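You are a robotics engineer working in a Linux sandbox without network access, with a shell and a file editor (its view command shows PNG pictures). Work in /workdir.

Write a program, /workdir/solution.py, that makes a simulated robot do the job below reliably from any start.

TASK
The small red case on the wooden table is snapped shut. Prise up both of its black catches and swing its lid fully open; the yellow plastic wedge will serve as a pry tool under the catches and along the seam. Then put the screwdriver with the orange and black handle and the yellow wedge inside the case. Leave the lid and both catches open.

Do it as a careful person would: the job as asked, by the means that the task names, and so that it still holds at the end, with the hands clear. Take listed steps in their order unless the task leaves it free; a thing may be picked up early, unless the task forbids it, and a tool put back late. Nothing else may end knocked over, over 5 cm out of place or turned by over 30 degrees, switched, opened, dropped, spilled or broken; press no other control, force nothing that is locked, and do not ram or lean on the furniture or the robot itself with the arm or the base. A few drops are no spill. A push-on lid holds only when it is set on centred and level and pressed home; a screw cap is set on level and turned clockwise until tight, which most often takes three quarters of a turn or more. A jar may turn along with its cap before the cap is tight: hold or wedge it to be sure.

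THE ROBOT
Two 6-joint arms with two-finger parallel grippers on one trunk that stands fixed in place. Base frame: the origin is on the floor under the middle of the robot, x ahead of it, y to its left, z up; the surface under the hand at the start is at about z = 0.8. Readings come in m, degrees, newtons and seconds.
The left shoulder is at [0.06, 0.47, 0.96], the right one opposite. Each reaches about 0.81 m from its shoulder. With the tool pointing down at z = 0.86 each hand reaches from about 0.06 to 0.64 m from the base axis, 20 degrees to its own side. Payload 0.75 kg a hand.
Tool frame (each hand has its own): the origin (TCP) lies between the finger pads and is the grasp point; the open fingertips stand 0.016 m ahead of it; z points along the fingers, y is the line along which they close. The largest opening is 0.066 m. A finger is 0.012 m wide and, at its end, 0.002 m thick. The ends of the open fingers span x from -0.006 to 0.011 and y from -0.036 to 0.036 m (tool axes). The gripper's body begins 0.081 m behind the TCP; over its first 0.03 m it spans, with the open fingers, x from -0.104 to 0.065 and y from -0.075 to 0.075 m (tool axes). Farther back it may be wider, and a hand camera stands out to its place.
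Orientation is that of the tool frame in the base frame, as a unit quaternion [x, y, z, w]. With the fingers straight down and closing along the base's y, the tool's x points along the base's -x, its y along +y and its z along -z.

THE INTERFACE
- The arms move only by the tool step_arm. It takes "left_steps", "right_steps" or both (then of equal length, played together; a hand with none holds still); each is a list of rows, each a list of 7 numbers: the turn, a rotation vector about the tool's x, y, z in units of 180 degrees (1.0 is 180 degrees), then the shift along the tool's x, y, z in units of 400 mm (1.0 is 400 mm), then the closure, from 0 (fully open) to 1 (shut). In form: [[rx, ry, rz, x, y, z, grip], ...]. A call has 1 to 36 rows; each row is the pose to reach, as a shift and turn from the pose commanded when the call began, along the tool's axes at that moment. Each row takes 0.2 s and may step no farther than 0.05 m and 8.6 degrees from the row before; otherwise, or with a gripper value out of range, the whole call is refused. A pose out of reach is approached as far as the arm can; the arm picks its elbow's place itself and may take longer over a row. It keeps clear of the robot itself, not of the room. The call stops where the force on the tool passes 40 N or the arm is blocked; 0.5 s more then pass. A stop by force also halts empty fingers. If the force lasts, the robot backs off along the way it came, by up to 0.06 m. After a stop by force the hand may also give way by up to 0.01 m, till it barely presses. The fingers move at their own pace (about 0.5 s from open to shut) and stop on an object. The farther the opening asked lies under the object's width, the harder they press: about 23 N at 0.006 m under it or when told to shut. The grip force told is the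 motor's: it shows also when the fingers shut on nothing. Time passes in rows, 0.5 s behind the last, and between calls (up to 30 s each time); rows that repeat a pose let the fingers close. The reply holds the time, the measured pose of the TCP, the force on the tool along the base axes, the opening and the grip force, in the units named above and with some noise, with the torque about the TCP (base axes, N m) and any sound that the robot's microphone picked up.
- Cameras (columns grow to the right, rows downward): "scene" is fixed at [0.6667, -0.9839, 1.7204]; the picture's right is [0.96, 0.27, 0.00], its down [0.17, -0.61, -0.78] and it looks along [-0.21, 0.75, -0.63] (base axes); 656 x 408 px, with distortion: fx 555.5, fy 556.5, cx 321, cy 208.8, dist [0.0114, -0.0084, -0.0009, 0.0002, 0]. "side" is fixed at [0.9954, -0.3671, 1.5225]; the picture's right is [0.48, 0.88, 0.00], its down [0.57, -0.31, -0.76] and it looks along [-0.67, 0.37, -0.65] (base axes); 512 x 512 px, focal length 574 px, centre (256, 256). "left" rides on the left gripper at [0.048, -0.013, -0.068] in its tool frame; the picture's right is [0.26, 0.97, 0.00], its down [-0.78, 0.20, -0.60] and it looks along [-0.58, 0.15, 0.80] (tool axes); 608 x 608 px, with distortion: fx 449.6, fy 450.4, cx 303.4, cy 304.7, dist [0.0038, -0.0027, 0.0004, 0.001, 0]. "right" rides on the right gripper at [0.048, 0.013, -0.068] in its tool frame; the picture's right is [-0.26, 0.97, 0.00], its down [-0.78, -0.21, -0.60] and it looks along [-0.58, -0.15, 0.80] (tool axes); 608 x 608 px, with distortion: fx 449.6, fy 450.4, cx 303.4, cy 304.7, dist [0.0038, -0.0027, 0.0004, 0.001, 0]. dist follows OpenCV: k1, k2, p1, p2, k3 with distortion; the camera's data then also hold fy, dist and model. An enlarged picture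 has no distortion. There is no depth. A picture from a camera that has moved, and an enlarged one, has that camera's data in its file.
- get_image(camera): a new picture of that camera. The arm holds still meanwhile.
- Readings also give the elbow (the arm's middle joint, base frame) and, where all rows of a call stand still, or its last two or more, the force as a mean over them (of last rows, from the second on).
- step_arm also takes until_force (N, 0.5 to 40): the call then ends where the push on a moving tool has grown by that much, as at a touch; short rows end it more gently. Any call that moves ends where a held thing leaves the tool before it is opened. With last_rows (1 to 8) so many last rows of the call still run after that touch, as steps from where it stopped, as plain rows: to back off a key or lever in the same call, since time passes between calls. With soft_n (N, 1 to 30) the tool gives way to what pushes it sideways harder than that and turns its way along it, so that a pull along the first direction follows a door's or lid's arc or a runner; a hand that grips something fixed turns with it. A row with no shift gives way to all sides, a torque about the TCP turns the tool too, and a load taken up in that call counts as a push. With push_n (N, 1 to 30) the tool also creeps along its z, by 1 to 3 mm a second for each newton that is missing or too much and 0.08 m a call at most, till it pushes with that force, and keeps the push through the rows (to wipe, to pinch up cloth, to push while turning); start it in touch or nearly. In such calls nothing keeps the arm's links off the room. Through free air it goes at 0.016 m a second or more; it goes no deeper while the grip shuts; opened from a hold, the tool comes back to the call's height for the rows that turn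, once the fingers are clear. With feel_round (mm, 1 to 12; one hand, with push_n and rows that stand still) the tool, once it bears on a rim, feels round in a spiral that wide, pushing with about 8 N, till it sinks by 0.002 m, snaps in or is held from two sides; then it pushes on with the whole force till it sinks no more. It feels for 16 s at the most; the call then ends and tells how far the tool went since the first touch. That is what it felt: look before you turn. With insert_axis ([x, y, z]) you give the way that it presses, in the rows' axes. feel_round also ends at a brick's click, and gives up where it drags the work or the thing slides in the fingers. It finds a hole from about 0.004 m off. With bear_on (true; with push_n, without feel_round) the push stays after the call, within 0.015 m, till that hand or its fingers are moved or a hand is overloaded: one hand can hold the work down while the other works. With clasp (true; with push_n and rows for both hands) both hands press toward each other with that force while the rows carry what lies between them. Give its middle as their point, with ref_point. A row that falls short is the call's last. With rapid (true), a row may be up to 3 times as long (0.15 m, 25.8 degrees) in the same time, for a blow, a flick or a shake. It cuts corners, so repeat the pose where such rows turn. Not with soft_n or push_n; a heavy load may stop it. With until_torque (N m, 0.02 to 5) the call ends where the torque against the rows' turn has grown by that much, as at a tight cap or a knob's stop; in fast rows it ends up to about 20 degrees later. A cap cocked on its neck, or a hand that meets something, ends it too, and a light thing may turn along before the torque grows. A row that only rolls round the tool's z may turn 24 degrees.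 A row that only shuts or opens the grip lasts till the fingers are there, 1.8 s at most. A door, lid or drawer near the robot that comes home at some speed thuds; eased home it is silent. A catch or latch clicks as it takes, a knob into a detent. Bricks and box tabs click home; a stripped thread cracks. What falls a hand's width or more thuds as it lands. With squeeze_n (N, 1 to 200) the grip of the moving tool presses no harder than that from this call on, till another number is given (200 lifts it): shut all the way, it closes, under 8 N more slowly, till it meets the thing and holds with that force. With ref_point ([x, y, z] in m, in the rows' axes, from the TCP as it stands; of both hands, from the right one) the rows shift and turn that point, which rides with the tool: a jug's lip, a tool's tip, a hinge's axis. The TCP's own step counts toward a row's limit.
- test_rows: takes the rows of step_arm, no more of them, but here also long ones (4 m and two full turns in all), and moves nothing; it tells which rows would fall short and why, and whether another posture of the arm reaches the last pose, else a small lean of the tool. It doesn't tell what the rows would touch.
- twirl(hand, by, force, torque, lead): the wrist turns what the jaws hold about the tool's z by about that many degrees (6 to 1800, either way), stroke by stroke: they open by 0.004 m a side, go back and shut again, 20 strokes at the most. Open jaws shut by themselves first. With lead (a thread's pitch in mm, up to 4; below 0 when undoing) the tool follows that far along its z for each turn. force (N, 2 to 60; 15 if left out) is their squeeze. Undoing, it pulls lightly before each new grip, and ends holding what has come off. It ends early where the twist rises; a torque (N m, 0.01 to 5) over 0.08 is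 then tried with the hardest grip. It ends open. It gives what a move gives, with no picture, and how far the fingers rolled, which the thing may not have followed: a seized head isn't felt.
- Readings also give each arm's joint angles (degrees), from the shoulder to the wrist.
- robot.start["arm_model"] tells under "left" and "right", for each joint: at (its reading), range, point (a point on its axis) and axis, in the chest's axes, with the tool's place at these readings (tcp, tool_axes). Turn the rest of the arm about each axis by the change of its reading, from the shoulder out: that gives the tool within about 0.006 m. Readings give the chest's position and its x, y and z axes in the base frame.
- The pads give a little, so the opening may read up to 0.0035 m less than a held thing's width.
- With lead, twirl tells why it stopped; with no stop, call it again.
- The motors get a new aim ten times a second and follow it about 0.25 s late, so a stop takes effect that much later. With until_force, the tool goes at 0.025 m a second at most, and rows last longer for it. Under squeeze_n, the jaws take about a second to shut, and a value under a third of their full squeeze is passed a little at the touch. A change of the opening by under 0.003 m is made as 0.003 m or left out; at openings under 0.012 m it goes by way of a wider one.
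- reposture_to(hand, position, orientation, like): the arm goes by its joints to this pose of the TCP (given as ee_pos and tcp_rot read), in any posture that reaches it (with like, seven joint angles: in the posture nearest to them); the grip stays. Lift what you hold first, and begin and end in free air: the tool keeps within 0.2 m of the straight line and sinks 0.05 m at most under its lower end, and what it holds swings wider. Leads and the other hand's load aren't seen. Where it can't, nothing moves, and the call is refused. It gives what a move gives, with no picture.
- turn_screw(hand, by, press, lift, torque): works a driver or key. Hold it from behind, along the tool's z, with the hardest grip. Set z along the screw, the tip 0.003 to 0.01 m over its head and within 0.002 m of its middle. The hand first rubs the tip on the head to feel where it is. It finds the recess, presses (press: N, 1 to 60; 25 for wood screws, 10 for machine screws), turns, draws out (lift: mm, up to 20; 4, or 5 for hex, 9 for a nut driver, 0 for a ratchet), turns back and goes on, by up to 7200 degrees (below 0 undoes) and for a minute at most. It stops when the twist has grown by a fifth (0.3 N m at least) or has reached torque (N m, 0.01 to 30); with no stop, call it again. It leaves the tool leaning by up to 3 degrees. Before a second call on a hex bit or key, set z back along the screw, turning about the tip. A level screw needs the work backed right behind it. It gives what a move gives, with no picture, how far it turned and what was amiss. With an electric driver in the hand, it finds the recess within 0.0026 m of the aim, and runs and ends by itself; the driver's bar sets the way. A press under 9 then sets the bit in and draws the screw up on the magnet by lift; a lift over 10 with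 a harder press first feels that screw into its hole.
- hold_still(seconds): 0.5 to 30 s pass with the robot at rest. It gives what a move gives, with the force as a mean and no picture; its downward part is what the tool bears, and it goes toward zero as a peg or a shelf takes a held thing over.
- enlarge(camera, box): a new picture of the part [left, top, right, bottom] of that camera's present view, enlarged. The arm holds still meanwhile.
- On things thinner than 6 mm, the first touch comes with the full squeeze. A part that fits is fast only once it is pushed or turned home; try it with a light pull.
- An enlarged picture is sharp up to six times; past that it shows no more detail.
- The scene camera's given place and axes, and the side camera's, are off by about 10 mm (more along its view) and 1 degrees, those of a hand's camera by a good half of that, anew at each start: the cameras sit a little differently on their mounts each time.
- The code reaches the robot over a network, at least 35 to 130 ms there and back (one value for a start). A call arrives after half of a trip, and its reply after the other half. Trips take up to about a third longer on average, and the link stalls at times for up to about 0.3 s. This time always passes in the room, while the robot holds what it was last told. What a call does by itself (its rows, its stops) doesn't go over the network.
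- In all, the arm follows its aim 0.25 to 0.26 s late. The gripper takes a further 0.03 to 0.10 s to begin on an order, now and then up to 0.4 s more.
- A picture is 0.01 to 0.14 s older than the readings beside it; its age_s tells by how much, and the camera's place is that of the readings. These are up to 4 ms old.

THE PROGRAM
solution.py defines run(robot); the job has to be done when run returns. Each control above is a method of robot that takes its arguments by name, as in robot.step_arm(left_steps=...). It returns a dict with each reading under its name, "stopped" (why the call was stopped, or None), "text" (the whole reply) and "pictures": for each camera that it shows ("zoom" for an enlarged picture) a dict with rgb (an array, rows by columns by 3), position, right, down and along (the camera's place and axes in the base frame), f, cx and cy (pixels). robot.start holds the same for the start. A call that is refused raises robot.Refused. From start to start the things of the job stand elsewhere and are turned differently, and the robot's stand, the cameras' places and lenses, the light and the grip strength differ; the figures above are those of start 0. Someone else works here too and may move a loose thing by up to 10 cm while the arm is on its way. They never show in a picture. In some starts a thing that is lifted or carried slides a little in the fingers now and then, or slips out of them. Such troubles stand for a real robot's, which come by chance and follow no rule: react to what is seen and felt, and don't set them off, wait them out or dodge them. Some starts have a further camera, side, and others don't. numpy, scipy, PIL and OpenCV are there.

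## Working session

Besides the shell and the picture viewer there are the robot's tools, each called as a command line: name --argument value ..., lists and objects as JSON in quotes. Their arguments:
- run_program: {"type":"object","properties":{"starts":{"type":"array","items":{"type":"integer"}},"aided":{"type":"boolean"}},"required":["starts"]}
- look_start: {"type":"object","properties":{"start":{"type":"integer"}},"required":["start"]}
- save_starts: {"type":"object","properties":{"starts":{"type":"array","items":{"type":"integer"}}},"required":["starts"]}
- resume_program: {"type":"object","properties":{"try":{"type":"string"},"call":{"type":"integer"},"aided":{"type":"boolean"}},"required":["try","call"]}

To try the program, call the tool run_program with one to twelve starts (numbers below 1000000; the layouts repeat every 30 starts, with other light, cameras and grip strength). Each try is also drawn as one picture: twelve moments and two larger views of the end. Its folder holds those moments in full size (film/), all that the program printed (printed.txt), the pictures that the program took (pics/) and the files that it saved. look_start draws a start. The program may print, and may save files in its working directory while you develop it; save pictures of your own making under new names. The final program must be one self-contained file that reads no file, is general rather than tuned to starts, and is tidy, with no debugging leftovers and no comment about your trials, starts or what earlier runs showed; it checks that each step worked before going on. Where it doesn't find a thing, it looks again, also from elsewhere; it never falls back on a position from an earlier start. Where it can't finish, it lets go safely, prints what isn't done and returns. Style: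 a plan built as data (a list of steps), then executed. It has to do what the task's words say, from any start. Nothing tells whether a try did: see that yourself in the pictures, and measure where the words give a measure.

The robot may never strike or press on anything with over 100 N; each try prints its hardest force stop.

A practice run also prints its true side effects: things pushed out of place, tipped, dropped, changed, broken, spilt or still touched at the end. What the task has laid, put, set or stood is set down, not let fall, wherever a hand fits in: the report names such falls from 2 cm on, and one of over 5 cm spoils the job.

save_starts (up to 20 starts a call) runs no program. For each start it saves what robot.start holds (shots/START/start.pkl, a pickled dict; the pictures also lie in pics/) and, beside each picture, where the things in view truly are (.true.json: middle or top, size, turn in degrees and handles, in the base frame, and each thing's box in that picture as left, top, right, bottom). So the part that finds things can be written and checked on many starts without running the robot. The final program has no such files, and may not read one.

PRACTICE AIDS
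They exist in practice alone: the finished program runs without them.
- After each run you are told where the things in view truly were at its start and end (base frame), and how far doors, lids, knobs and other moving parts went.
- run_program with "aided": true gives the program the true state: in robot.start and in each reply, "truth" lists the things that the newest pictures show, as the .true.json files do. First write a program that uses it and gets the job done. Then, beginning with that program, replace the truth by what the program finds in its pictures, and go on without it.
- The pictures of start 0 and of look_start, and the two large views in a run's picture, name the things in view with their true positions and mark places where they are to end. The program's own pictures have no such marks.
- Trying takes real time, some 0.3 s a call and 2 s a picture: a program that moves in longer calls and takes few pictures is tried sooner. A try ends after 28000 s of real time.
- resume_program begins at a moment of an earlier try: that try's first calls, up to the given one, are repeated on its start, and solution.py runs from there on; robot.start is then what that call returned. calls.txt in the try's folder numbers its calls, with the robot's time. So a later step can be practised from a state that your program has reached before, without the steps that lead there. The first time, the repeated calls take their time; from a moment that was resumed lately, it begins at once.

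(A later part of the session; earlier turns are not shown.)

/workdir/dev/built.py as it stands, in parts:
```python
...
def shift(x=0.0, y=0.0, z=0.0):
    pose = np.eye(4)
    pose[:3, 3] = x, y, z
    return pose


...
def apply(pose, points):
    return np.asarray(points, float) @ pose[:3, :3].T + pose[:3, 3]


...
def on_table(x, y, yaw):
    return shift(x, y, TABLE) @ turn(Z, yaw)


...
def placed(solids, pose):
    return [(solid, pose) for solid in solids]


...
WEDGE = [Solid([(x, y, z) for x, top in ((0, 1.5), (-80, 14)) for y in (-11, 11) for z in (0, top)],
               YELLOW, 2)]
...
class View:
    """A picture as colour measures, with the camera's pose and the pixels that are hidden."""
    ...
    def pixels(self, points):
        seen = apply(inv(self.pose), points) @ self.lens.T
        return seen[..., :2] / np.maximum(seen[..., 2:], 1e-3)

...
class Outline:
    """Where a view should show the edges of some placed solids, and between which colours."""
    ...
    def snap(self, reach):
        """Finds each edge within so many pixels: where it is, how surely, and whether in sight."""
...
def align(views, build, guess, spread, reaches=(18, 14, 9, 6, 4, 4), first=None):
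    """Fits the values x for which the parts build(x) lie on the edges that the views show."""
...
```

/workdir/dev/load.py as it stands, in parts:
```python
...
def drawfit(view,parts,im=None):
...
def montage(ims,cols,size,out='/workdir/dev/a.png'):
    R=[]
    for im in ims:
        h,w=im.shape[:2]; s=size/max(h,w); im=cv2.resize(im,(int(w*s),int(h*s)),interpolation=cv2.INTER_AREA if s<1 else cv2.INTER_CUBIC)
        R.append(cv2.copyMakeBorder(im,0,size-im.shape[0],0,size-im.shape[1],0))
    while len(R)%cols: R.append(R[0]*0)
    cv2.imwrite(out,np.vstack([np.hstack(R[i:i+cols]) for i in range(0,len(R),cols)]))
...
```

```bash
cd /workdir; f=runs/013_start6/out.txt; sed '/step 4/q' $f | grep -E '^  \[|  q ' | sed 's/L0 R0 lid0 case.*//' | paste - - | sed 's/ to \[[^]]*\]//; s/ dq \[[^]]*\]//; s/  */ /g; s/ fr .*//' | cut -c1-200;  sed -n '/step 4/,$p' $f | cut -c1-220
```

```text
 [5] t6 r n16 err [0.2 0.2 0.2] F [14. 1. 8.] op66.1 	 q [ -0. -11. 96. 1. 96. -0.] effort [-0.2 -2.8 1.6 0.1 -0.4 -0.1] aim-likely [-0. -0.1 0.1 -0.1 -0.1 0.1]
 [6] t12 l n26 err [-0.6 -1.7 -1.6] F [ 10. -14. 2.] op66.1 	 q [ 50. 7. 99. -22. 32. -128.] effort [-0.2 -3.2 1.6 -0.1 -0.4 -0.1] aim-likely [-0.1 -0.1 0. 0.3 -0. -0.2]
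 [8] t16 l n7 err [-1.1 -1. -1.5] F [-16. 11. -5.] op66.1 	 q [ 37. 33. 58. 10. 79. -87.] effort [-0.3 2. -1.1 0.1 0.4 0. ] aim-likely [-0.1 -0.1 -0.1 0.1 -0.1 -0.1]
 [10] t21 l n13 err [ 1.8 -0.1 0.1] F [-15. 20. -11.] op66.1 	 q [ 51. 40. 31. -0. 112. -1.] effort [ 0.1 1.9 -0.3 -0.1 0.3 0.1] aim-likely [ 0.2 -0.6 0.9 0. -0.6 -0.2]
 [12] t25 l n13 err [ 1.4 0.7 -1.3] F [ 7. -19. 3.] op66.1 	 q [ 71. 38. 48. -24. 84. 84.] effort [ 0.3 -3.4 0.1 -0.1 -0.3 -0. ] aim-likely [ 0.1 0.1 -0. 0. 0.2 0.3]
 [14] t29 l n7 err [ 0.5 -0.2 -0.9] F [ 16. -15. 3.] op66.1 	 q [44. 24. 75. 21. 52. 98.] effort [-0.3 -3.7 1.4 0.1 -0.4 0.1] aim-likely [-0. 0. 0.1 0. -0. -0.1]
 [16] t32 l n9 err [0.8 0.9 1.3] F [ 9. -10. 0.] op66.1 	 q [ 52. -0. 111. -10. 14. 158.] effort [ 0.4 -2.7 1.5 -0. -0.1 -0. ] aim-likely [ 0.1 -0. -0.1 -0.8 0.1 1. ]
 [18] t39 l n24 err [-2.2 -0.6 0.8] F [ 1. -1. -9.] op66.1 	 q [ 0. -11. 97. -0. 94. -4.] effort [-0.4 -2.5 -2.2 0. 0.4 -0. ] aim-likely [ 0. 0.1 -0.1 -0.1 -0.1 -0.1]
 [19] t44 r n18 err [ 0.2 0. -2.4] F [-11. -12. -3.] op66.1 	 q [ 44. 14. 87. 24. 39. 121.] effort [ 0. 2. -2.1 -0. -0.4 -0. ] aim-likely [ 0. -0.1 0. 0.1 0. 0.1]
 [21] t49 r n9 err [-0.6 0.5 0.9] F [-12. -24. -8.] op66.1 	 q [ 63. 43. 39. -12. 87. 83.] effort [ 0.1 2. -0.8 -0.1 0.4 -0. ] aim-likely [-0.1 0. -0.2 0.3 -0. -0.5]
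 [23] t53 r n12 err [-1.3 0.2 -3.1] F [12. 16. 3.] op66.1 	 q [ 52. 34. 41. 0. 106. 1.] effort [-0.2 -3.7 -0.1 -0.1 0.4 -0. ] aim-likely [-0.1 0.2 -0.1 0.1 0.1 -0. ]
 [25] t57 r n14 err [-0.4 1.1 -2.8] F [23. 11. 4.] op66.1 	 q [ 27. 29. 65. 24. 77. -91.] effort [-0.1 -3.8 1.3 0.1 -0.5 0. ] aim-likely [-0.1 -0.1 0.1 -0. -0.1 -0.2]
 [27] t61 r n7 err [-0.8 -0.4 -2.6] F [14. 17. 2.] op66.1 	 q [ 52. 21. 81. -21. 48. -103.] effort [ 0.4 -4. 1.4 -0.1 -0.5 -0. ] aim-likely [-0. 0.2 -0.3 0.1 0.2 -0. ]
 [30] t77 r n39 err [ 0.2 -0.9 1.1] F [12. 8. -1.] op66.1 	 q [ 39. 2. 112. 34. 14. 171.] effort [ 0.4 -3.3 1. -0. -0.5 -0. ] aim-likely [-0.1 0. 0. 0.7 0. -0.6]
 [35] t88 r n22 err [-0.6 -0.2 0.4] F [ 7. 9. -3.] op66.1 	 q [ 53. -1. 112. 0. 69. 22.] effort [ 0.2 -2.8 0.8 -0.1 0.4 -0.1] aim-likely [-0. -0. -0. 0. 0.1 -0.1]
 [37] t92 r n13 err [-0.6 0.5 -1.2] F [-10. -10. 1.] op40.0 	 q [ 48. 13. 103. 0. 63. 112.] effort [-0.2 1.8 -2.1 0.1 -0.5 0.1] aim-likely [-0. -0.1 0. -0.1 0. 0. ]
 [38] t94 r n3 err [ 0.9 -0.5 0.3] F [1. 3. 6.] op40.0 	 q [ 48. 18. 107. 0. 55. 112.] effort [-0.5 1.8 1.6 0. -0.4 0. ] aim-likely [ 0.1 0. 0. -0.1 -0.1 0.1]
 [40] t96 r n3 err [ 0.7 -0.3 0.6] F [2. 2. 6.] op40.0 	 q [ 48. 21. 108. 0. 51. 111.] effort [ 0.1 1.7 1.4 0. -0.5 0. ] aim-likely [ 0.1 -0. 0.1 -0. -0.2 0. ]
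 [41] t98 r n4 err [0.3 0.6 0.6] F [ 4. 4. 10.] op39.2 	 q [ 48. 23. 109. 0. 48. 111.] effort [ 0.1 3.3 3. 0.1 -0.5 0.1] aim-likely [-0. -0.3 -0.1 0. -0.1 -0. ]
 [45] t102 r n5 err [-1.3 1. 0.4] F [ -0. -0. -10.] op20.9 	 q [ 49. 12. 102. 0. 65. 111.] effort [ 0. -3.4 -2.3 -0.1 0.4 -0. ] aim-likely [-0.2 0.1 -0.1 0.1 0.1 -0.1]
== step 4 <lambda> at call 46, real 135s
(25, 0, 0)
  [48] t111 r n34 to [ 0.445 -0.069  0.99 ] err [ 0.3 -1.3  1.7] dq [-0.1 -0.3  0.1  0.1  0.  -0.2] F [ -8. -11.  -1.] op20.9 L0 R0 lid0 case[0.47, 0.008] -90.0 
       q [  53.   30.   65.  -21.   71. -124.] effort [ 0.2  1.9 -0.9 -0.1 -0.2 -0.1] aim-likely [ 0.1  0.2 -0.2 -0.   0.1  0.1] fr [ 0.3  2.   1.4 -0.2 -3.3 -2. ]
  [49] t113 r n4 to [ 0.445 -0.069  0.93 ] err [-0.6  0.2  1. ] dq [ 0.1 -0.1  0.  -0.2  0.1  0.3] F [3. 3. 6.] op20.9 L0 R0 lid0 case[0.47, 0.008] -90.0 
       q [  53.   32.   73.  -23.   62. -120.] effort [ 0.3  2.2  1.8 -0.1 -0.4 -0. ] aim-likely [-0.1 -0.  -0.   0.1 -0.1 -0. ] fr [ 0.3  2.1  1.5 -0.2 -3.3 -2. ]
    fit#21 sight_case right@50 found 71 share 0.90 x [ 0.     0.004  0.002  0.    -0.     0.   ]
    learn innov [ 0.5 -0.5  0.7] [0.  0.2 0.1] chi 1 case [ 0.468  0.008 -0.089]
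    fit#22 check_wedge right@51 found 69 share 0.91 x [-0.003 -0.001  0.002  1.001 -0.012]
press [[-0.133 -0.985 -0.112  0.015]
 [-0.754  0.174 -0.633 -0.04 ]
 [ 0.643 -0.    -0.766  0.073]
 [ 0.     0.     0.     1.   ]]
  [52] t118 l n16 to [0.485 0.018 0.955] err [ 1.3 -0.9  0.5] dq [ 0.   0.1 -0.3 -0.1 -0.3  0.3] F [-21.  16.  -3.] op66.1 L0 R0 lid0 case[0.47, 0.008] -90.0 
       q [ 36.  45.  49.  37.  70. 104.] effort [ 0.5  2.3 -1.4  0.1  0.3  0.1] aim-likely [-0.1 -0.2  0.2  0.1 -0.1 -0.3] fr [ 0.3  2.   1.5 -0.3 -2.9 -1.9]
  [53] t120 l n4 to [ 0.485 -0.022  0.9  ] err [1.8 0.3 0.8] dq [-0.1 -0.2  0.4  0.1 -0.6 -0.2] F [-22.  18.  -0.] op66.1 L0 R0 lid0 case[0.47, 0.008] -90.0 
       q [ 39.  55.  42.  37.  66. 105.] effort [ 0.2  2.4 -1.1 -0.1 -0.2 -0. ] aim-likely [ 0.2  0.  -0.5 -0.1  0.5  0.4] fr [ 0.3  2.   1.5 -0.3 -2.9 -1.9]
  [54] t121 l n1 to [ 0.485 -0.022  0.9  ] err [1.1 0.6 0.6] dq [-0.1 -0.  -0.1  0.  -0.  -0.1] F [-22.  17.  -1.] op66.1 L0 R0 lid0 case[0.47, 0.008] -90.0 
       q [ 39.  55.  41.  37.  66. 105.] effort [-0.2  2.2 -1.1 -0.1 -0.1 -0. ] aim-likely [ 0.3 -0.1 -0.1 -0.1  0.3  0.3] fr [ 0.3  2.   1.5 -0.3 -2.9 -1.9]
  [55] t122 l n1 to [ 0.485 -0.022  0.9  ] err [ 0.1  0.7 -1.2] dq [-0.  -0.2  0.6  0.  -0.4 -0.1] F [0. 1. 3.] op66.1 L0 R0 lid0 case[0.47, 0.008] -90.0 
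       q [ 39.  55.  42.  37.  66. 105.] effort [ 0.5  1.8  0.8  0.1 -0.1  0. ] aim-likely [-0.   0.3 -0.8 -0.2  0.6  0.1] fr [ 0.3  2.   1.5 -0.3 -2.9 -1.9]
  [56] t124 l n1 to [ 0.485 -0.022  0.9  ] err [ 0.8 -0.2  1.3] dq [-0.1  0.1 -0.3  0.2  0.1  0.1] F [-23.  19.  -1.] op66.1 L0 R0 lid0 case[0.47, 0.008] -90.0 
       q [ 39.  55.  41.  37.  67. 105.] effort [ 0.2  2.4 -1.  -0.1  0.4  0. ] aim-likely [ 0.1 -0.3  0.1 -0.2 -0.1 -0. ] fr [ 0.3  2.   1.5 -0.3 -2.9 -1.9]
  [57] t125 l n4 to [ 0.485 -0.022  0.883] err [ 0.6 -0.2  2. ] dq [-0.1 -0.3  0.3  0.3 -0.3 -0.2] F [ 5. -3.  5.] op66.1 L0 R0 lid0 case[0.47, 0.008] -90.0 
       q [ 39.  55.  43.  38.  64. 103.] effort [ 0.3  2.4  1.6  0.1 -0.4  0.1] aim-likely [ 0.1  0.1 -0.3 -0.3  0.3 -0.1] fr [ 0.3  2.   1.5 -0.3 -2.9 -1.9]
  [58] t127 l n1 to [ 0.486 -0.022  0.885] err [-0.   0.5 -3.4] dq [-0.   0.4 -0.2 -0.2  0.2  0.1] F [-18.  16.  13.] op65.9 L0 R0 lid0 case[0.47, 0.008] -90.0 
       q [ 39.  56.  43.  38.  64. 104.] effort [ 1.1  9.7  3.2 -0.1  0.7 -0. ] aim-likely [-0.3 -1.5  0.3 -0.8 -0.3  0. ] fr [ 0.3  2.   1.5 -0.3 -2.9 -1.9]
  [60] t128 l n1 to [ 0.486 -0.022  0.885] err [-0.   0.6 -3.4] dq [-0.   0.4 -0.2 -0.2  0.2  0.1] F [ 16. -11.  18.] op65.9 L0 R0 lid0 case[0.47, 0.008] -90.0 
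       q [ 39.  56.  43.  38.  64. 103.] effort [ 0.5  8.9  6.1 -0.3 -0.4 -0.1] aim-likely [-0.  -1.2  0.4 -1.2  0.2 -0. ] fr [ 0.3  2.   1.5 -0.3 -2.9 -1.9]
  [62] t130 l n1 to [ 0.486 -0.022  0.885] err [-0.1  0.6 -3.3] dq [-0.1  0.3  0.1  0.1 -0.  -0.1] F [ 22. -15.  29.] op65.9 L0 R0 lid0 case[0.47, 0.008] -90.0 {'stopped': 'stopped in row 3 (left hand): the force on the 
       q [ 39.  56.  44.  38.  64. 103.] effort [ 1.5 15.2 10.3  0.1  0.5  0. ] aim-likely [-0. -0.  0.  0. -0. -0.] fr [ 0.3  2.   1.5 -0.3 -2.9 -1.9]
== step 5 <lambda> at call 63, real 181s
    fit#23 sight_case right@64 found 73 share 0.91 x [ 0.001  0.002  0.002 -0.    -0.     0.   ]
    learn innov [ 0.1 -0.5  0.2] [0.  0.1 0.1] chi 1 case [ 0.468  0.008 -0.087]
  [65] t132 r n3 to [ 0.436 -0.07   0.913] err [ 0.1 -0.9  0.5] dq [-0.1 -0.1  0.1  0.  -0.  -0.1] F [5. 7. 4.] op20.9 L0 R0 lid0 case[0.47, 0.008] -90.0 
       q [  53.   32.   75.  -22.   60. -119.] effort [ 0.1  0.3  1.5  0.1 -0.4  0. ] aim-likely [ 0.1  0.4 -0.  -0.  -0.   0. ] fr [ 0.3  2.1  1.5 -0.2 -3.3 -2. ]
tip [-69.989 -78.345  75.494]
  [67] t134 r n6 to [ 0.419 -0.07   0.905] err [-0.9  0.5 -4. ] dq [ 0.1  0.5 -0.1  0.2  0.1  0.1] F [15. 19. -3.] op20.9 L0 R0.1 lid0 case[0.47, 0.008] -90.0 
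       q [  55.   31.   79.  -23.   58. -116.] effort [ 0.9 -4.7  1.5 -0.  -0.3 -0. ] aim-likely [-0.   0.3  0.3  0.1 -0.1  0.2] fr [ 0.3  2.1  1.5 -0.2 -3.3 -2. ]
tip [-88.24  -77.13   63.702]
  [69] t135 r n1 to [ 0.418 -0.07   0.905] err [-3.9  0.9 -4.1] dq [ 0.4  0.2  0.4  0.1 -0.   0.5] F [15. 17. -1.] op20.9 L0 R0.1 lid0 case[0.467, 0.007] -91.0 
       q [  56.   31.   80.  -23.   58. -115.] effort [ 1.5 -3.6  1.8 -0.  -0.3 -0. ] aim-likely [-0.2  0.4 -0.1  0.7  0.2 -0.3] fr [ 0.3  2.1  1.5 -0.2 -3.3 -2. ]
5 tip [-92.234 -76.732  63.6  ] left [ 0.486 -0.021  0.882] [-4.6, 4.6, -0.4]
  [71] t137 r n1 to [ 0.418 -0.07   0.905] err [-7.7  2.5 -4.3] dq [0.6 0.1 0.3 1.  0.3 0. ] F [ 3. -2. -5.] op20.9 L0 R0.1 lid0 case[0.464, 0.007] -92.0 
       q [  56.   31.   80.  -22.   58. -116.] effort [ 1.4 -2.4 -1.3  0.1  0.1  0. ] aim-likely [-0.1  0.3  0.1  0.2  0.1 -0.2] fr [ 0.3  2.1  1.5 -0.2 -3.3 -2. ]
8 tip [-96.585 -75.127  63.939] left [ 0.486 -0.021  0.882] [-4.6, 2.9, -0.1]
  [73] t138 r n1 to [ 0.418 -0.07   0.905] err [-9.9  4.1 -4.4] dq [ 0.8  0.1  0.3  1.2  0.3 -0.1] F [ 2. -2. -2.] op20.9 L0 R0.1 lid0 case[0.462, 0.008] -92.0 
       q [  56.   31.   80.  -22.   58. -116.] effort [ 1.4 -1.4 -0.8  0.2 -0.2  0.1] aim-likely [ 0.1  0.3  0.2  0.3  0.1 -0.3] fr [ 0.3  2.1  1.5 -0.2 -3.3 -2. ]
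11 tip [-98.885 -73.657  63.931] left [ 0.486 -0.021  0.882] [-3.4, 3.4, -0.3]
  [75] t140 r n1 to [ 0.418 -0.07   0.905] err [-12.5   5.4  -4.4] dq [1.1 0.2 0.2 1.4 0.7 0.1] F [-0. -7. -1.] op20.9 L0 R0.1 lid0 case[0.46, 0.008] -93.0 
       q [  56.   31.   80.  -22.   59. -116.] effort [ 1.7  0.6 -0.5  0.2  0.4  0.1] aim-likely [ 0.1 -0.   0.5  0.7 -0.4 -0.3] fr [ 0.3  2.1  1.5 -0.2 -3.3 -2. ]
14 tip [-101.54   -72.424   64.082] left [ 0.486 -0.021  0.882] [-3.3, 2.9, -0.8]
    fit#24 check_wedge right@77 found 54 share 0.89 x [-0.    -0.     0.001  2.249  1.121]
== end 6 at call 78, real 207s
```

```bash
cd /workdir; cat >> dev/load.py <<'E'
def getview(f):
    d=pickle.load(open(f,'rb')); w=d['view']; rgb=cv2.imdecode(w['rgb'],1); K=w['lens']; T=w['pose']
    v=View(dict(rgb=rgb,f=K[0,0],fy=K[1,1],cx=K[0,2],cy=K[1,2],right=T[:3,0],down=T[:3,1],along=T[:3,2],position=T[:3,3]),w['camera']); v.given=w['given']; v.clear=w['clear'].astype(np.float32); v.d=d; return v
E
ls runs/013_start6/views | tr '\n' ' '; cat > dev/t12.py <<'E'
from load import *
from scipy.optimize import least_squares
O=[];ims=[]
for run,ns in(('011_start6',(36,39,43)),('013_start6',(36,39,42))):
    for n in ns:
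        v=getview(f'runs/{run}/views/{n:03d}_right.pkl'); f=align([v],lambda x:placed(WEDGE,on_table(*x)),[.3445,-.216,296],[.02,.02,15]); print(run,n,f.x,f.found,f.share)
        parts=placed(WEDGE,on_table(*f.x)); o=Outline(v,parts); fo,su,se=o.snap(8); O.append((v,o,fo,su,f.x,run)); ims.append(drawfit(v,parts))
def res(p):
    L,W,t0,t1=p[:4]; R=[]
    for i,(v,o,fo,su,x,run) in enumerate(O):
        u=-o.local[:,0]/.08; loc=np.c_[-u*L,o.local[:,1]/.022*W,o.local[:,2]/(.0015+.0125*u)*(t0+(t1-t0)*u)]/1000
        d=p[4+4*i:8+4*i]; T=shift(z=d[3]/1000)@on_table(*(x+d[:3]*[.001,.001,1])); R+=[((v.pixels(apply(T,loc))-fo)*o.out).sum(1)*su,[d[3]*1]]
    return np.concatenate(R)
s=least_squares(res,np.r_[80,22,1.5,14,np.zeros(24)],loss='soft_l1',f_scale=.5); print(s.x[:4],s.x[4:].reshape(-1,4),res(s.x).std())
for n in(46,51,66,68,76): ims.append(getview(f'runs/013_start6/views/{n:03d}_right.pkl').rgb[:,:,::-1])
ims.append(getview('runs/013_start6/views/078_side.pkl').rgb[:,:,::-1])
montage(ims[4:],4,400)
E
python dev/t12.py
```

```text
001_scene.pkl 002_right.pkl 003_left.pkl 004_side.pkl 007_left.pkl 009_left.pkl 011_left.pkl 013_left.pkl 015_left.pkl 017_left.pkl 020_right.pkl 022_right.pkl 024_right.pkl 026_right.pkl 028_right.pkl 031_right.pkl 032_scene.pkl 033_side.pkl 036_right.pkl 039_right.pkl 042_right.pkl 044_right.pkl 046_right.pkl 050_right.pkl 051_right.pkl 059_side.pkl 061_side.pkl 063_side.pkl 064_right.pkl 066_right.pkl 068_right.pkl 070_right.pkl 072_right.pkl 074_right.pkl 076_right.pkl 077_right.pkl 078_side.pkl 011_start6 36 [  0.344  -0.216 296.19 ] 110 1.0
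011_start6 39 [  0.344  -0.216 295.782] 63 0.5727272727272728
011_start6 43 [  0.345  -0.216 296.101] 59 0.5728155339805825
013_start6 36 [  0.344  -0.215 296.092] 110 1.0
013_start6 39 [  0.345  -0.215 296.518] 56 0.509090909090909
013_start6 42 [  0.345  -0.215 296.031] 59 0.5673076923076923
[80.419 23.011  2.899 13.827] [[-0.303 -0.395 -0.17   0.663]
 [ 0.761 -0.054  0.269 -0.38 ]
 [-0.176 -0.743 -0.047 -0.713]
 [-0.188 -0.272 -0.156  0.323]
 [-0.099 -0.531 -0.472 -0.504]
 [-0.093 -0.731  0.012 -0.834]] 0.4827228788808004
```

View /workdir/dev/a.png

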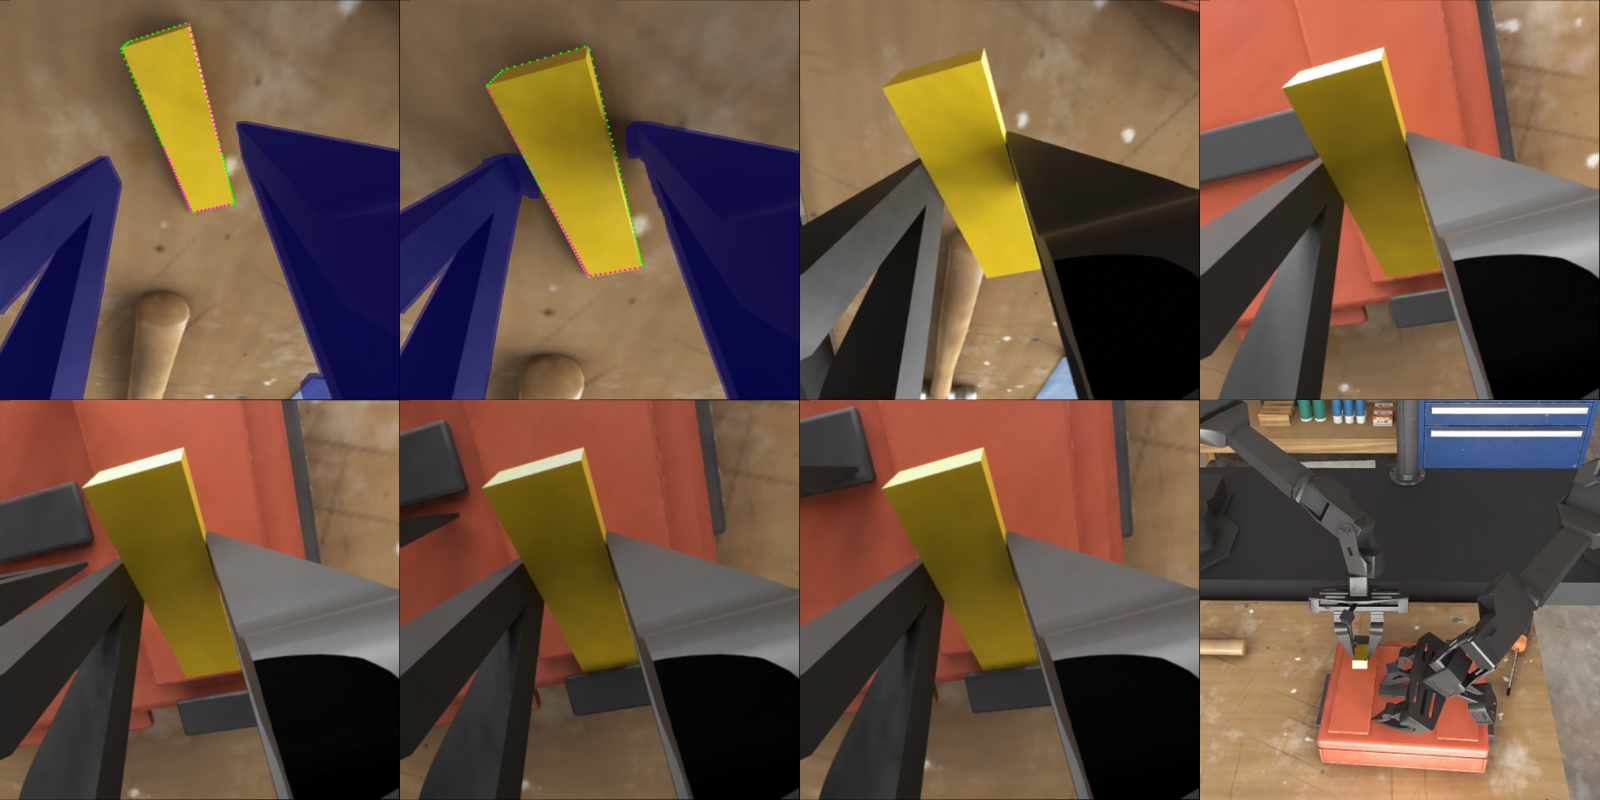

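```bash
cd /workdir; ls; ls src dev runs; wc -l src/*; cat src/p1_geom.py src/p2_arm.py
```

```text
dev
pics
runs
shots
solution.py
src
start0
dev:
__pycache__
a.png
built.py
fits.pkl
fits2.pkl
fric.py
harness.py
lib0.py
load.py
m0.png
m12.png
m18.png
m6.png
mont.py
par.json
summ.py
t1.py
t10.py
t11.py
t12.py
t2.py
t3.py
t4.py
t5.py
t6.py
t7.py
t8.py
t9.py
vis0.py

runs:
002_start0
003_start13
003_start15
003_start6
004_start6
005_start6
006_start6
007_start6
008_start6
009_start1
009_start2
009_start3
010_start1
011_start6
012_start6
013_start6

src:
p1_geom.py
p2_arm.py
p3_shapes.py
p4_vision.py
p5_world.py
p6_job.py
  105 src/p1_geom.py
  189 src/p2_arm.py
  116 src/p3_shapes.py
  189 src/p4_vision.py
  108 src/p5_world.py
  137 src/p6_job.py
  844 total
"""Prises the red case open with the wedge and lays the screwdriver and the wedge inside.

Lengths are in metres and angles in degrees. Poses are 4x4 matrices. Both arms are first
calibrated on the case with their own cameras, so that "world" poses are true ones and not
what the motors read.
"""
from collections import namedtuple
from itertools import product

import cv2
import numpy as np
from numpy.linalg import inv, norm
from scipy.spatial import ConvexHull
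from scipy.spatial.transform import Rotation

X, Y, Z = np.eye(3)
TABLE = 0.8


class Trouble(Exception):
    """A step did not work."""


# ---------------------------------------------------------------- geometry

def sin(degrees):
    return np.sin(np.radians(degrees))


def cos(degrees):
    return np.cos(np.radians(degrees))


def wrap(degrees):
    return (degrees + 180) % 360 - 180


def unit(v):
    return v / (norm(v, axis=-1, keepdims=True) + 1e-12)


def shift(x=0.0, y=0.0, z=0.0):
    pose = np.eye(4)
    pose[:3, 3] = x, y, z
    return pose


def frame(rotation, position=(0, 0, 0)):
    pose = shift(*position)
    pose[:3, :3] = rotation
    return pose


def turn(axis, degrees, about=np.zeros(3)):
    """The motion that turns about an axis through a point."""
    rotation = cv2.Rodrigues(np.asarray(axis, float) * np.radians(degrees))[0]
    return frame(rotation, about - rotation @ about)


def from_vector(v):
    """A pose from a rotation vector (radians) and a shift."""
    return frame(cv2.Rodrigues(np.asarray(v[:3], float))[0], v[3:])


def to_vector(pose):
    return np.r_[Rotation.from_matrix(pose[:3, :3]).as_rotvec(), pose[:3, 3]]


def apply(pose, points):
    return np.asarray(points, float) @ pose[:3, :3].T + pose[:3, 3]


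def gap(a, b):
    """Distance and angle between two poses."""
    v = to_vector(inv(a) @ b)
    return norm(v[3:]), np.degrees(norm(v[:3]))


def between(a, b, step):
    """Poses on the straight way from a to b, without a."""
    distance, angle = gap(a, b)
    count = int(max(distance / step, angle / min(7.5, 400 * step))) + 1
    v = to_vector(inv(a) @ b)
    return [a @ from_vector(v * (i + 1) / count) for i in range(count)]


def angle_about(axis, a, b):
    """The turn about the axis that takes direction a to direction b."""
    return np.degrees(np.arctan2(axis @ np.cross(a, b), a @ b - (a @ axis) * (b @ axis)))


def heading(v):
    return np.degrees(np.arctan2(v[1], v[0]))


def on_table(x, y, yaw):
    return shift(x, y, TABLE) @ turn(Z, yaw)


def leaning(position, yaw=0.0, lean=0.0, towards=0.0):
    """A tool pose with fingers down and its -x along yaw, then tipped to point towards a heading."""
    down = turn(Z, yaw) @ turn(Y, 180)
    return shift(*position) @ turn([sin(towards), -cos(towards), 0], lean) @ down


# ---------------------------------------------------------------- arms

class Chain:
    """Forward and inverse kinematics of one arm, whose last three axes meet in the wrist."""

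    def __init__(self, start, side):
        model = start["arm_model"][side]
        chest = frame(np.transpose(start["chest axes"]), start["chest position"])
        used = [i for i, (low, high) in enumerate(model["range"]) if high > low]
        self.limits = np.array(model["range"])[used]
        self.axes = unit(np.array(model["axis"])[used] @ chest[:3, :3].T)
        self.points = apply(chest, np.array(model["point"])[used])
        axes = Rotation.from_matrix(np.transpose(model["tool_axes"])).as_matrix()
        self.tool = chest @ frame(axes, model["tcp"])
        self.tool, self.axes, self.points = self.place(-np.array(model["at"])[used])
        self.shoulder, self.elbow, self.wrist = self.points[[1, 2, 4]]
        self.wrist_in_tool = apply(inv(self.tool), self.wrist)

    def place(self, q):
        """The tool's pose, and the joints' axes and places, at these joint angles."""
        motion, axes, points = np.eye(4), [], []
        for axis, point, angle in zip(self.axes, self.points, q):
            axes.append(motion[:3, :3] @ axis)
            points.append(apply(motion, point))
            motion = motion @ turn(axis, angle, point)
        return motion @ self.tool, np.array(axes), np.array(points)

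    def pose(self, q):
        return self.place(q)[0]

    def torques(self, q, force, point):
        _, axes, points = self.place(q)
        return np.cross(axes, point - points) @ force

    def joints(self, pose):
        """The joint angles for a pose, elbow up; the arm is stretched where it is too far."""
        a = self.axes
        upper, fore = self.elbow - self.shoulder, self.wrist - self.elbow
        reach = apply(pose, self.wrist_in_tool) - self.shoulder
        q0 = angle_about(a[0], np.cross(a[1], Z), reach)
        bend = (reach @ reach - upper @ upper - fore @ fore) / (2 * norm(upper) * norm(fore))
        q2 = np.degrees(np.arccos(np.clip(bend, -1, 1))) - angle_about(a[2], upper, fore)
        q1 = angle_about(a[1], upper + apply(turn(a[2], q2), fore), apply(turn(a[0], -q0), reach))
        rest = inv(turn(a[0], q0) @ turn(a[1], q1) @ turn(a[2], q2))[:3, :3]
        rest = rest @ pose[:3, :3] @ self.tool[:3, :3].T
        last = rest @ a[5]
        q4 = np.degrees(np.arccos(np.clip(last @ a[3], -1, 1)))
        q3 = angle_about(a[3], apply(turn(a[4], q4), a[5]), last)
        q5 = angle_about(a[5], a[4], (turn(a[3], q3) @ turn(a[4], q4))[:3, :3].T @ rest @ a[4])
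        return np.array([q0, q1, q2, q3, q4, q5])

    def margin(self, q):
        """How many degrees these joint angles keep from limits and singular postures."""
        low = np.maximum(self.limits[:, 0] + 2, [-180, -180, 24, -180, 10, -180])
        return min((q - low).min(), (self.limits[:, 1] - 2 - q).min())


class Arm:
    """Moves one hand to true poses, making up for the offsets, give and friction of its joints."""

    STIFFNESS = np.array([2.8, 2.5, 4.5, 1.0, 1.7, 0.4])    # N m per degree
    WIDEST = 0.066

    def __init__(self, robot, side):
        self.robot, self.side = robot, side
        self.chain = Chain(robot.start, side)
        self.offsets = np.zeros(6)                          # true less read joint angles
        self.friction = np.array([[0.3, 2.0, 1.5, 0.12, 0.4, 0.07],         # while a joint rises
                                  [-0.3, -3.2, -2.0, -0.12, -0.4, -0.07]])  # and while it falls
        self.closure = 0.0
        self.read(robot.start)
        self.aim = self.chain.pose(self.likely_aim())

    def read(self, reply):
        def reading(name):
            return reply.get(f"{self.side}_{name}")

        pose = frame(Rotation.from_quat(reading("tcp_rot")).as_matrix(), reading("ee_pos"))
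        self.q = self.chain.joints(pose)
        self.force = np.array(reading("mean force") or reading("wrist_force"))
        self.opening = reading("opening")
        _, axes, points = self.chain.place(self.q)
        self.effort = -np.cross(axes, points[4] - points) @ self.force - axes @ reading("moment")

    def sag(self, q):
        """How far the joints give under the part of the arm's weight that is not made up for."""
        pose, axes, points = self.chain.place(q)
        torques = np.cross(axes, apply(pose, -0.1 * Z) - points) @ (-3.5 * Z)
        torques[1] += np.cross(axes[1], points[2] - points[1]) @ (-4.0 * Z)
        return torques / self.STIFFNESS

    def likely_aim(self):
        return self.q - self.sag(self.q) + self.effort / self.STIFFNESS

    @property
    def pose(self):
        return self.chain.pose(self.q + self.offsets)

    def joints(self, pose):
        return self.chain.joints(pose) - self.offsets

    def margin(self, *poses):
        return min(self.chain.margin(self.joints(pose)) for pose in poses)

    def bearing(self, point):
        return heading(point - self.chain.shoulder)

    def balls(self, pose, opening):
        """Balls (x, y, z, radius) that hold the hand and forearm; the fingers' ends come first."""
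        fingers = [(x, side * (opening / 2 + y), z, radius)
                   for x, y, z, radius in FINGER_BALLS for side in (1, -1)]
        balls = np.array(fingers + HAND_BALLS)
        balls[:, :3] = apply(pose, balls[:, :3])
        _, _, points = self.chain.place(self.chain.joints(pose))
        forearm = np.linspace(points[4], points[2], 6)[1:]
        return np.r_[balls, np.c_[forearm, np.full(5, 0.04)]]

    def command(self, aims, rest=2, **options):
        """Plays commanded joint angles as rows; returns False where the call was cut short."""
        poses = []
        for q in aims:
            last, pose = poses[-1] if poses else self.aim, self.chain.pose(q)
            distance, angle = gap(last, pose)
            poses += [pose] if distance < 0.049 and angle < 8.4 else between(last, pose, 0.045)
        poses += [poses[-1] if poses else self.aim] * rest
        for first in range(0, len(poses), 36):
            part = poses[first:first + 36]
            rows = [to_vector(inv(self.aim) @ pose) / np.repeat([np.pi, 0.4], 3) for pose in part]
            rows = [row.tolist() + [float(self.closure)] for row in rows]
            reply = self.robot.step_arm(**{f"{self.side}_steps": rows}, **options)
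            self.read(reply)
            self.aim = part[-1]
            if reply["stopped"] or any("out of reach" in key for key in reply):
                self.aim = self.chain.pose(self.likely_aim())
                return False
        return True

    def follow(self, path, push=None, **options):
        """Goes through joint angles, each commanded ahead by the friction of its direction.

        `push` is a force to exert on the way, with the point in the tool where it acts.
        """
        last = ([self.q] + path)[-2]
        if np.abs(path[-1] - last).max() > 1.5:
            path = path[:-1] + [last + part * (path[-1] - last) for part in (0.6, 0.9, 1)]
        rising, falling = self.friction
        drag = (self.chain.joints(self.aim) - self.q + self.sag(self.q)) * self.STIFFNESS
        drag, aims, origin = np.clip(drag, falling, rising), [], self.q
        for last, q in zip([origin] + path, path):
            drag += (np.where(q > last, rising, falling) - drag) * np.minimum(1, np.abs(q - last) / 0.15)
            torques = drag
            if push is not None:
                torques = drag + self.chain.torques(q, push[0], apply(self.chain.pose(q), push[1]))
            aims.append(q - self.sag(q) + torques / self.STIFFNESS)
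        done = self.command(aims, **options)
        if done and push is None and self.q[2] > 50 and gap(self.pose, self.chain.pose(q + self.offsets))[0] < 0.012:
            self.aim = self.chain.pose(aims[-1] + 0.5 * (self.likely_aim() - aims[-1]))
            taught = np.isclose(drag, self.friction, rtol=0.02) & (np.abs(self.q - origin) > 1)
            self.friction += 0.3 * taught * np.clip(self.effort - self.friction, 0.4 * falling, 0.4 * rising)
        return done

    def line(self, *poses, step=0.02, **options):
        """Goes straight from pose to pose."""
        way = [self.pose]
        for pose in poses:
            way += between(way[-1], pose, step)
        path = [self.joints(pose) for pose in way[1:]]
        if min(self.chain.margin(q) for q in path) < min(-6, self.chain.margin(self.q) - 1):
            raise Trouble(f"the {self.side} hand cannot reach that far")
        return self.follow(path, **options)

    def swing(self, pose):
        """Goes to a pose by the joints, which takes the wrist the right way round."""
        goal = self.joints(pose)
        count = int(max(np.abs(goal - self.q) / [4, 4, 6, 7, 7, 7])) + 1
        return self.follow(list(np.linspace(self.q, goal, count + 1)[1:]))

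    def settle(self, pose, within=0.0012):
        for _ in range(3):
            distance, angle = gap(self.pose, pose)
            if distance < within and angle < 1:
                return
            self.line(pose)

    def open_to(self, width):
        self.closure = float(np.clip(1 - width / self.WIDEST, 0, 1))
        self.command([], rest=2)
```

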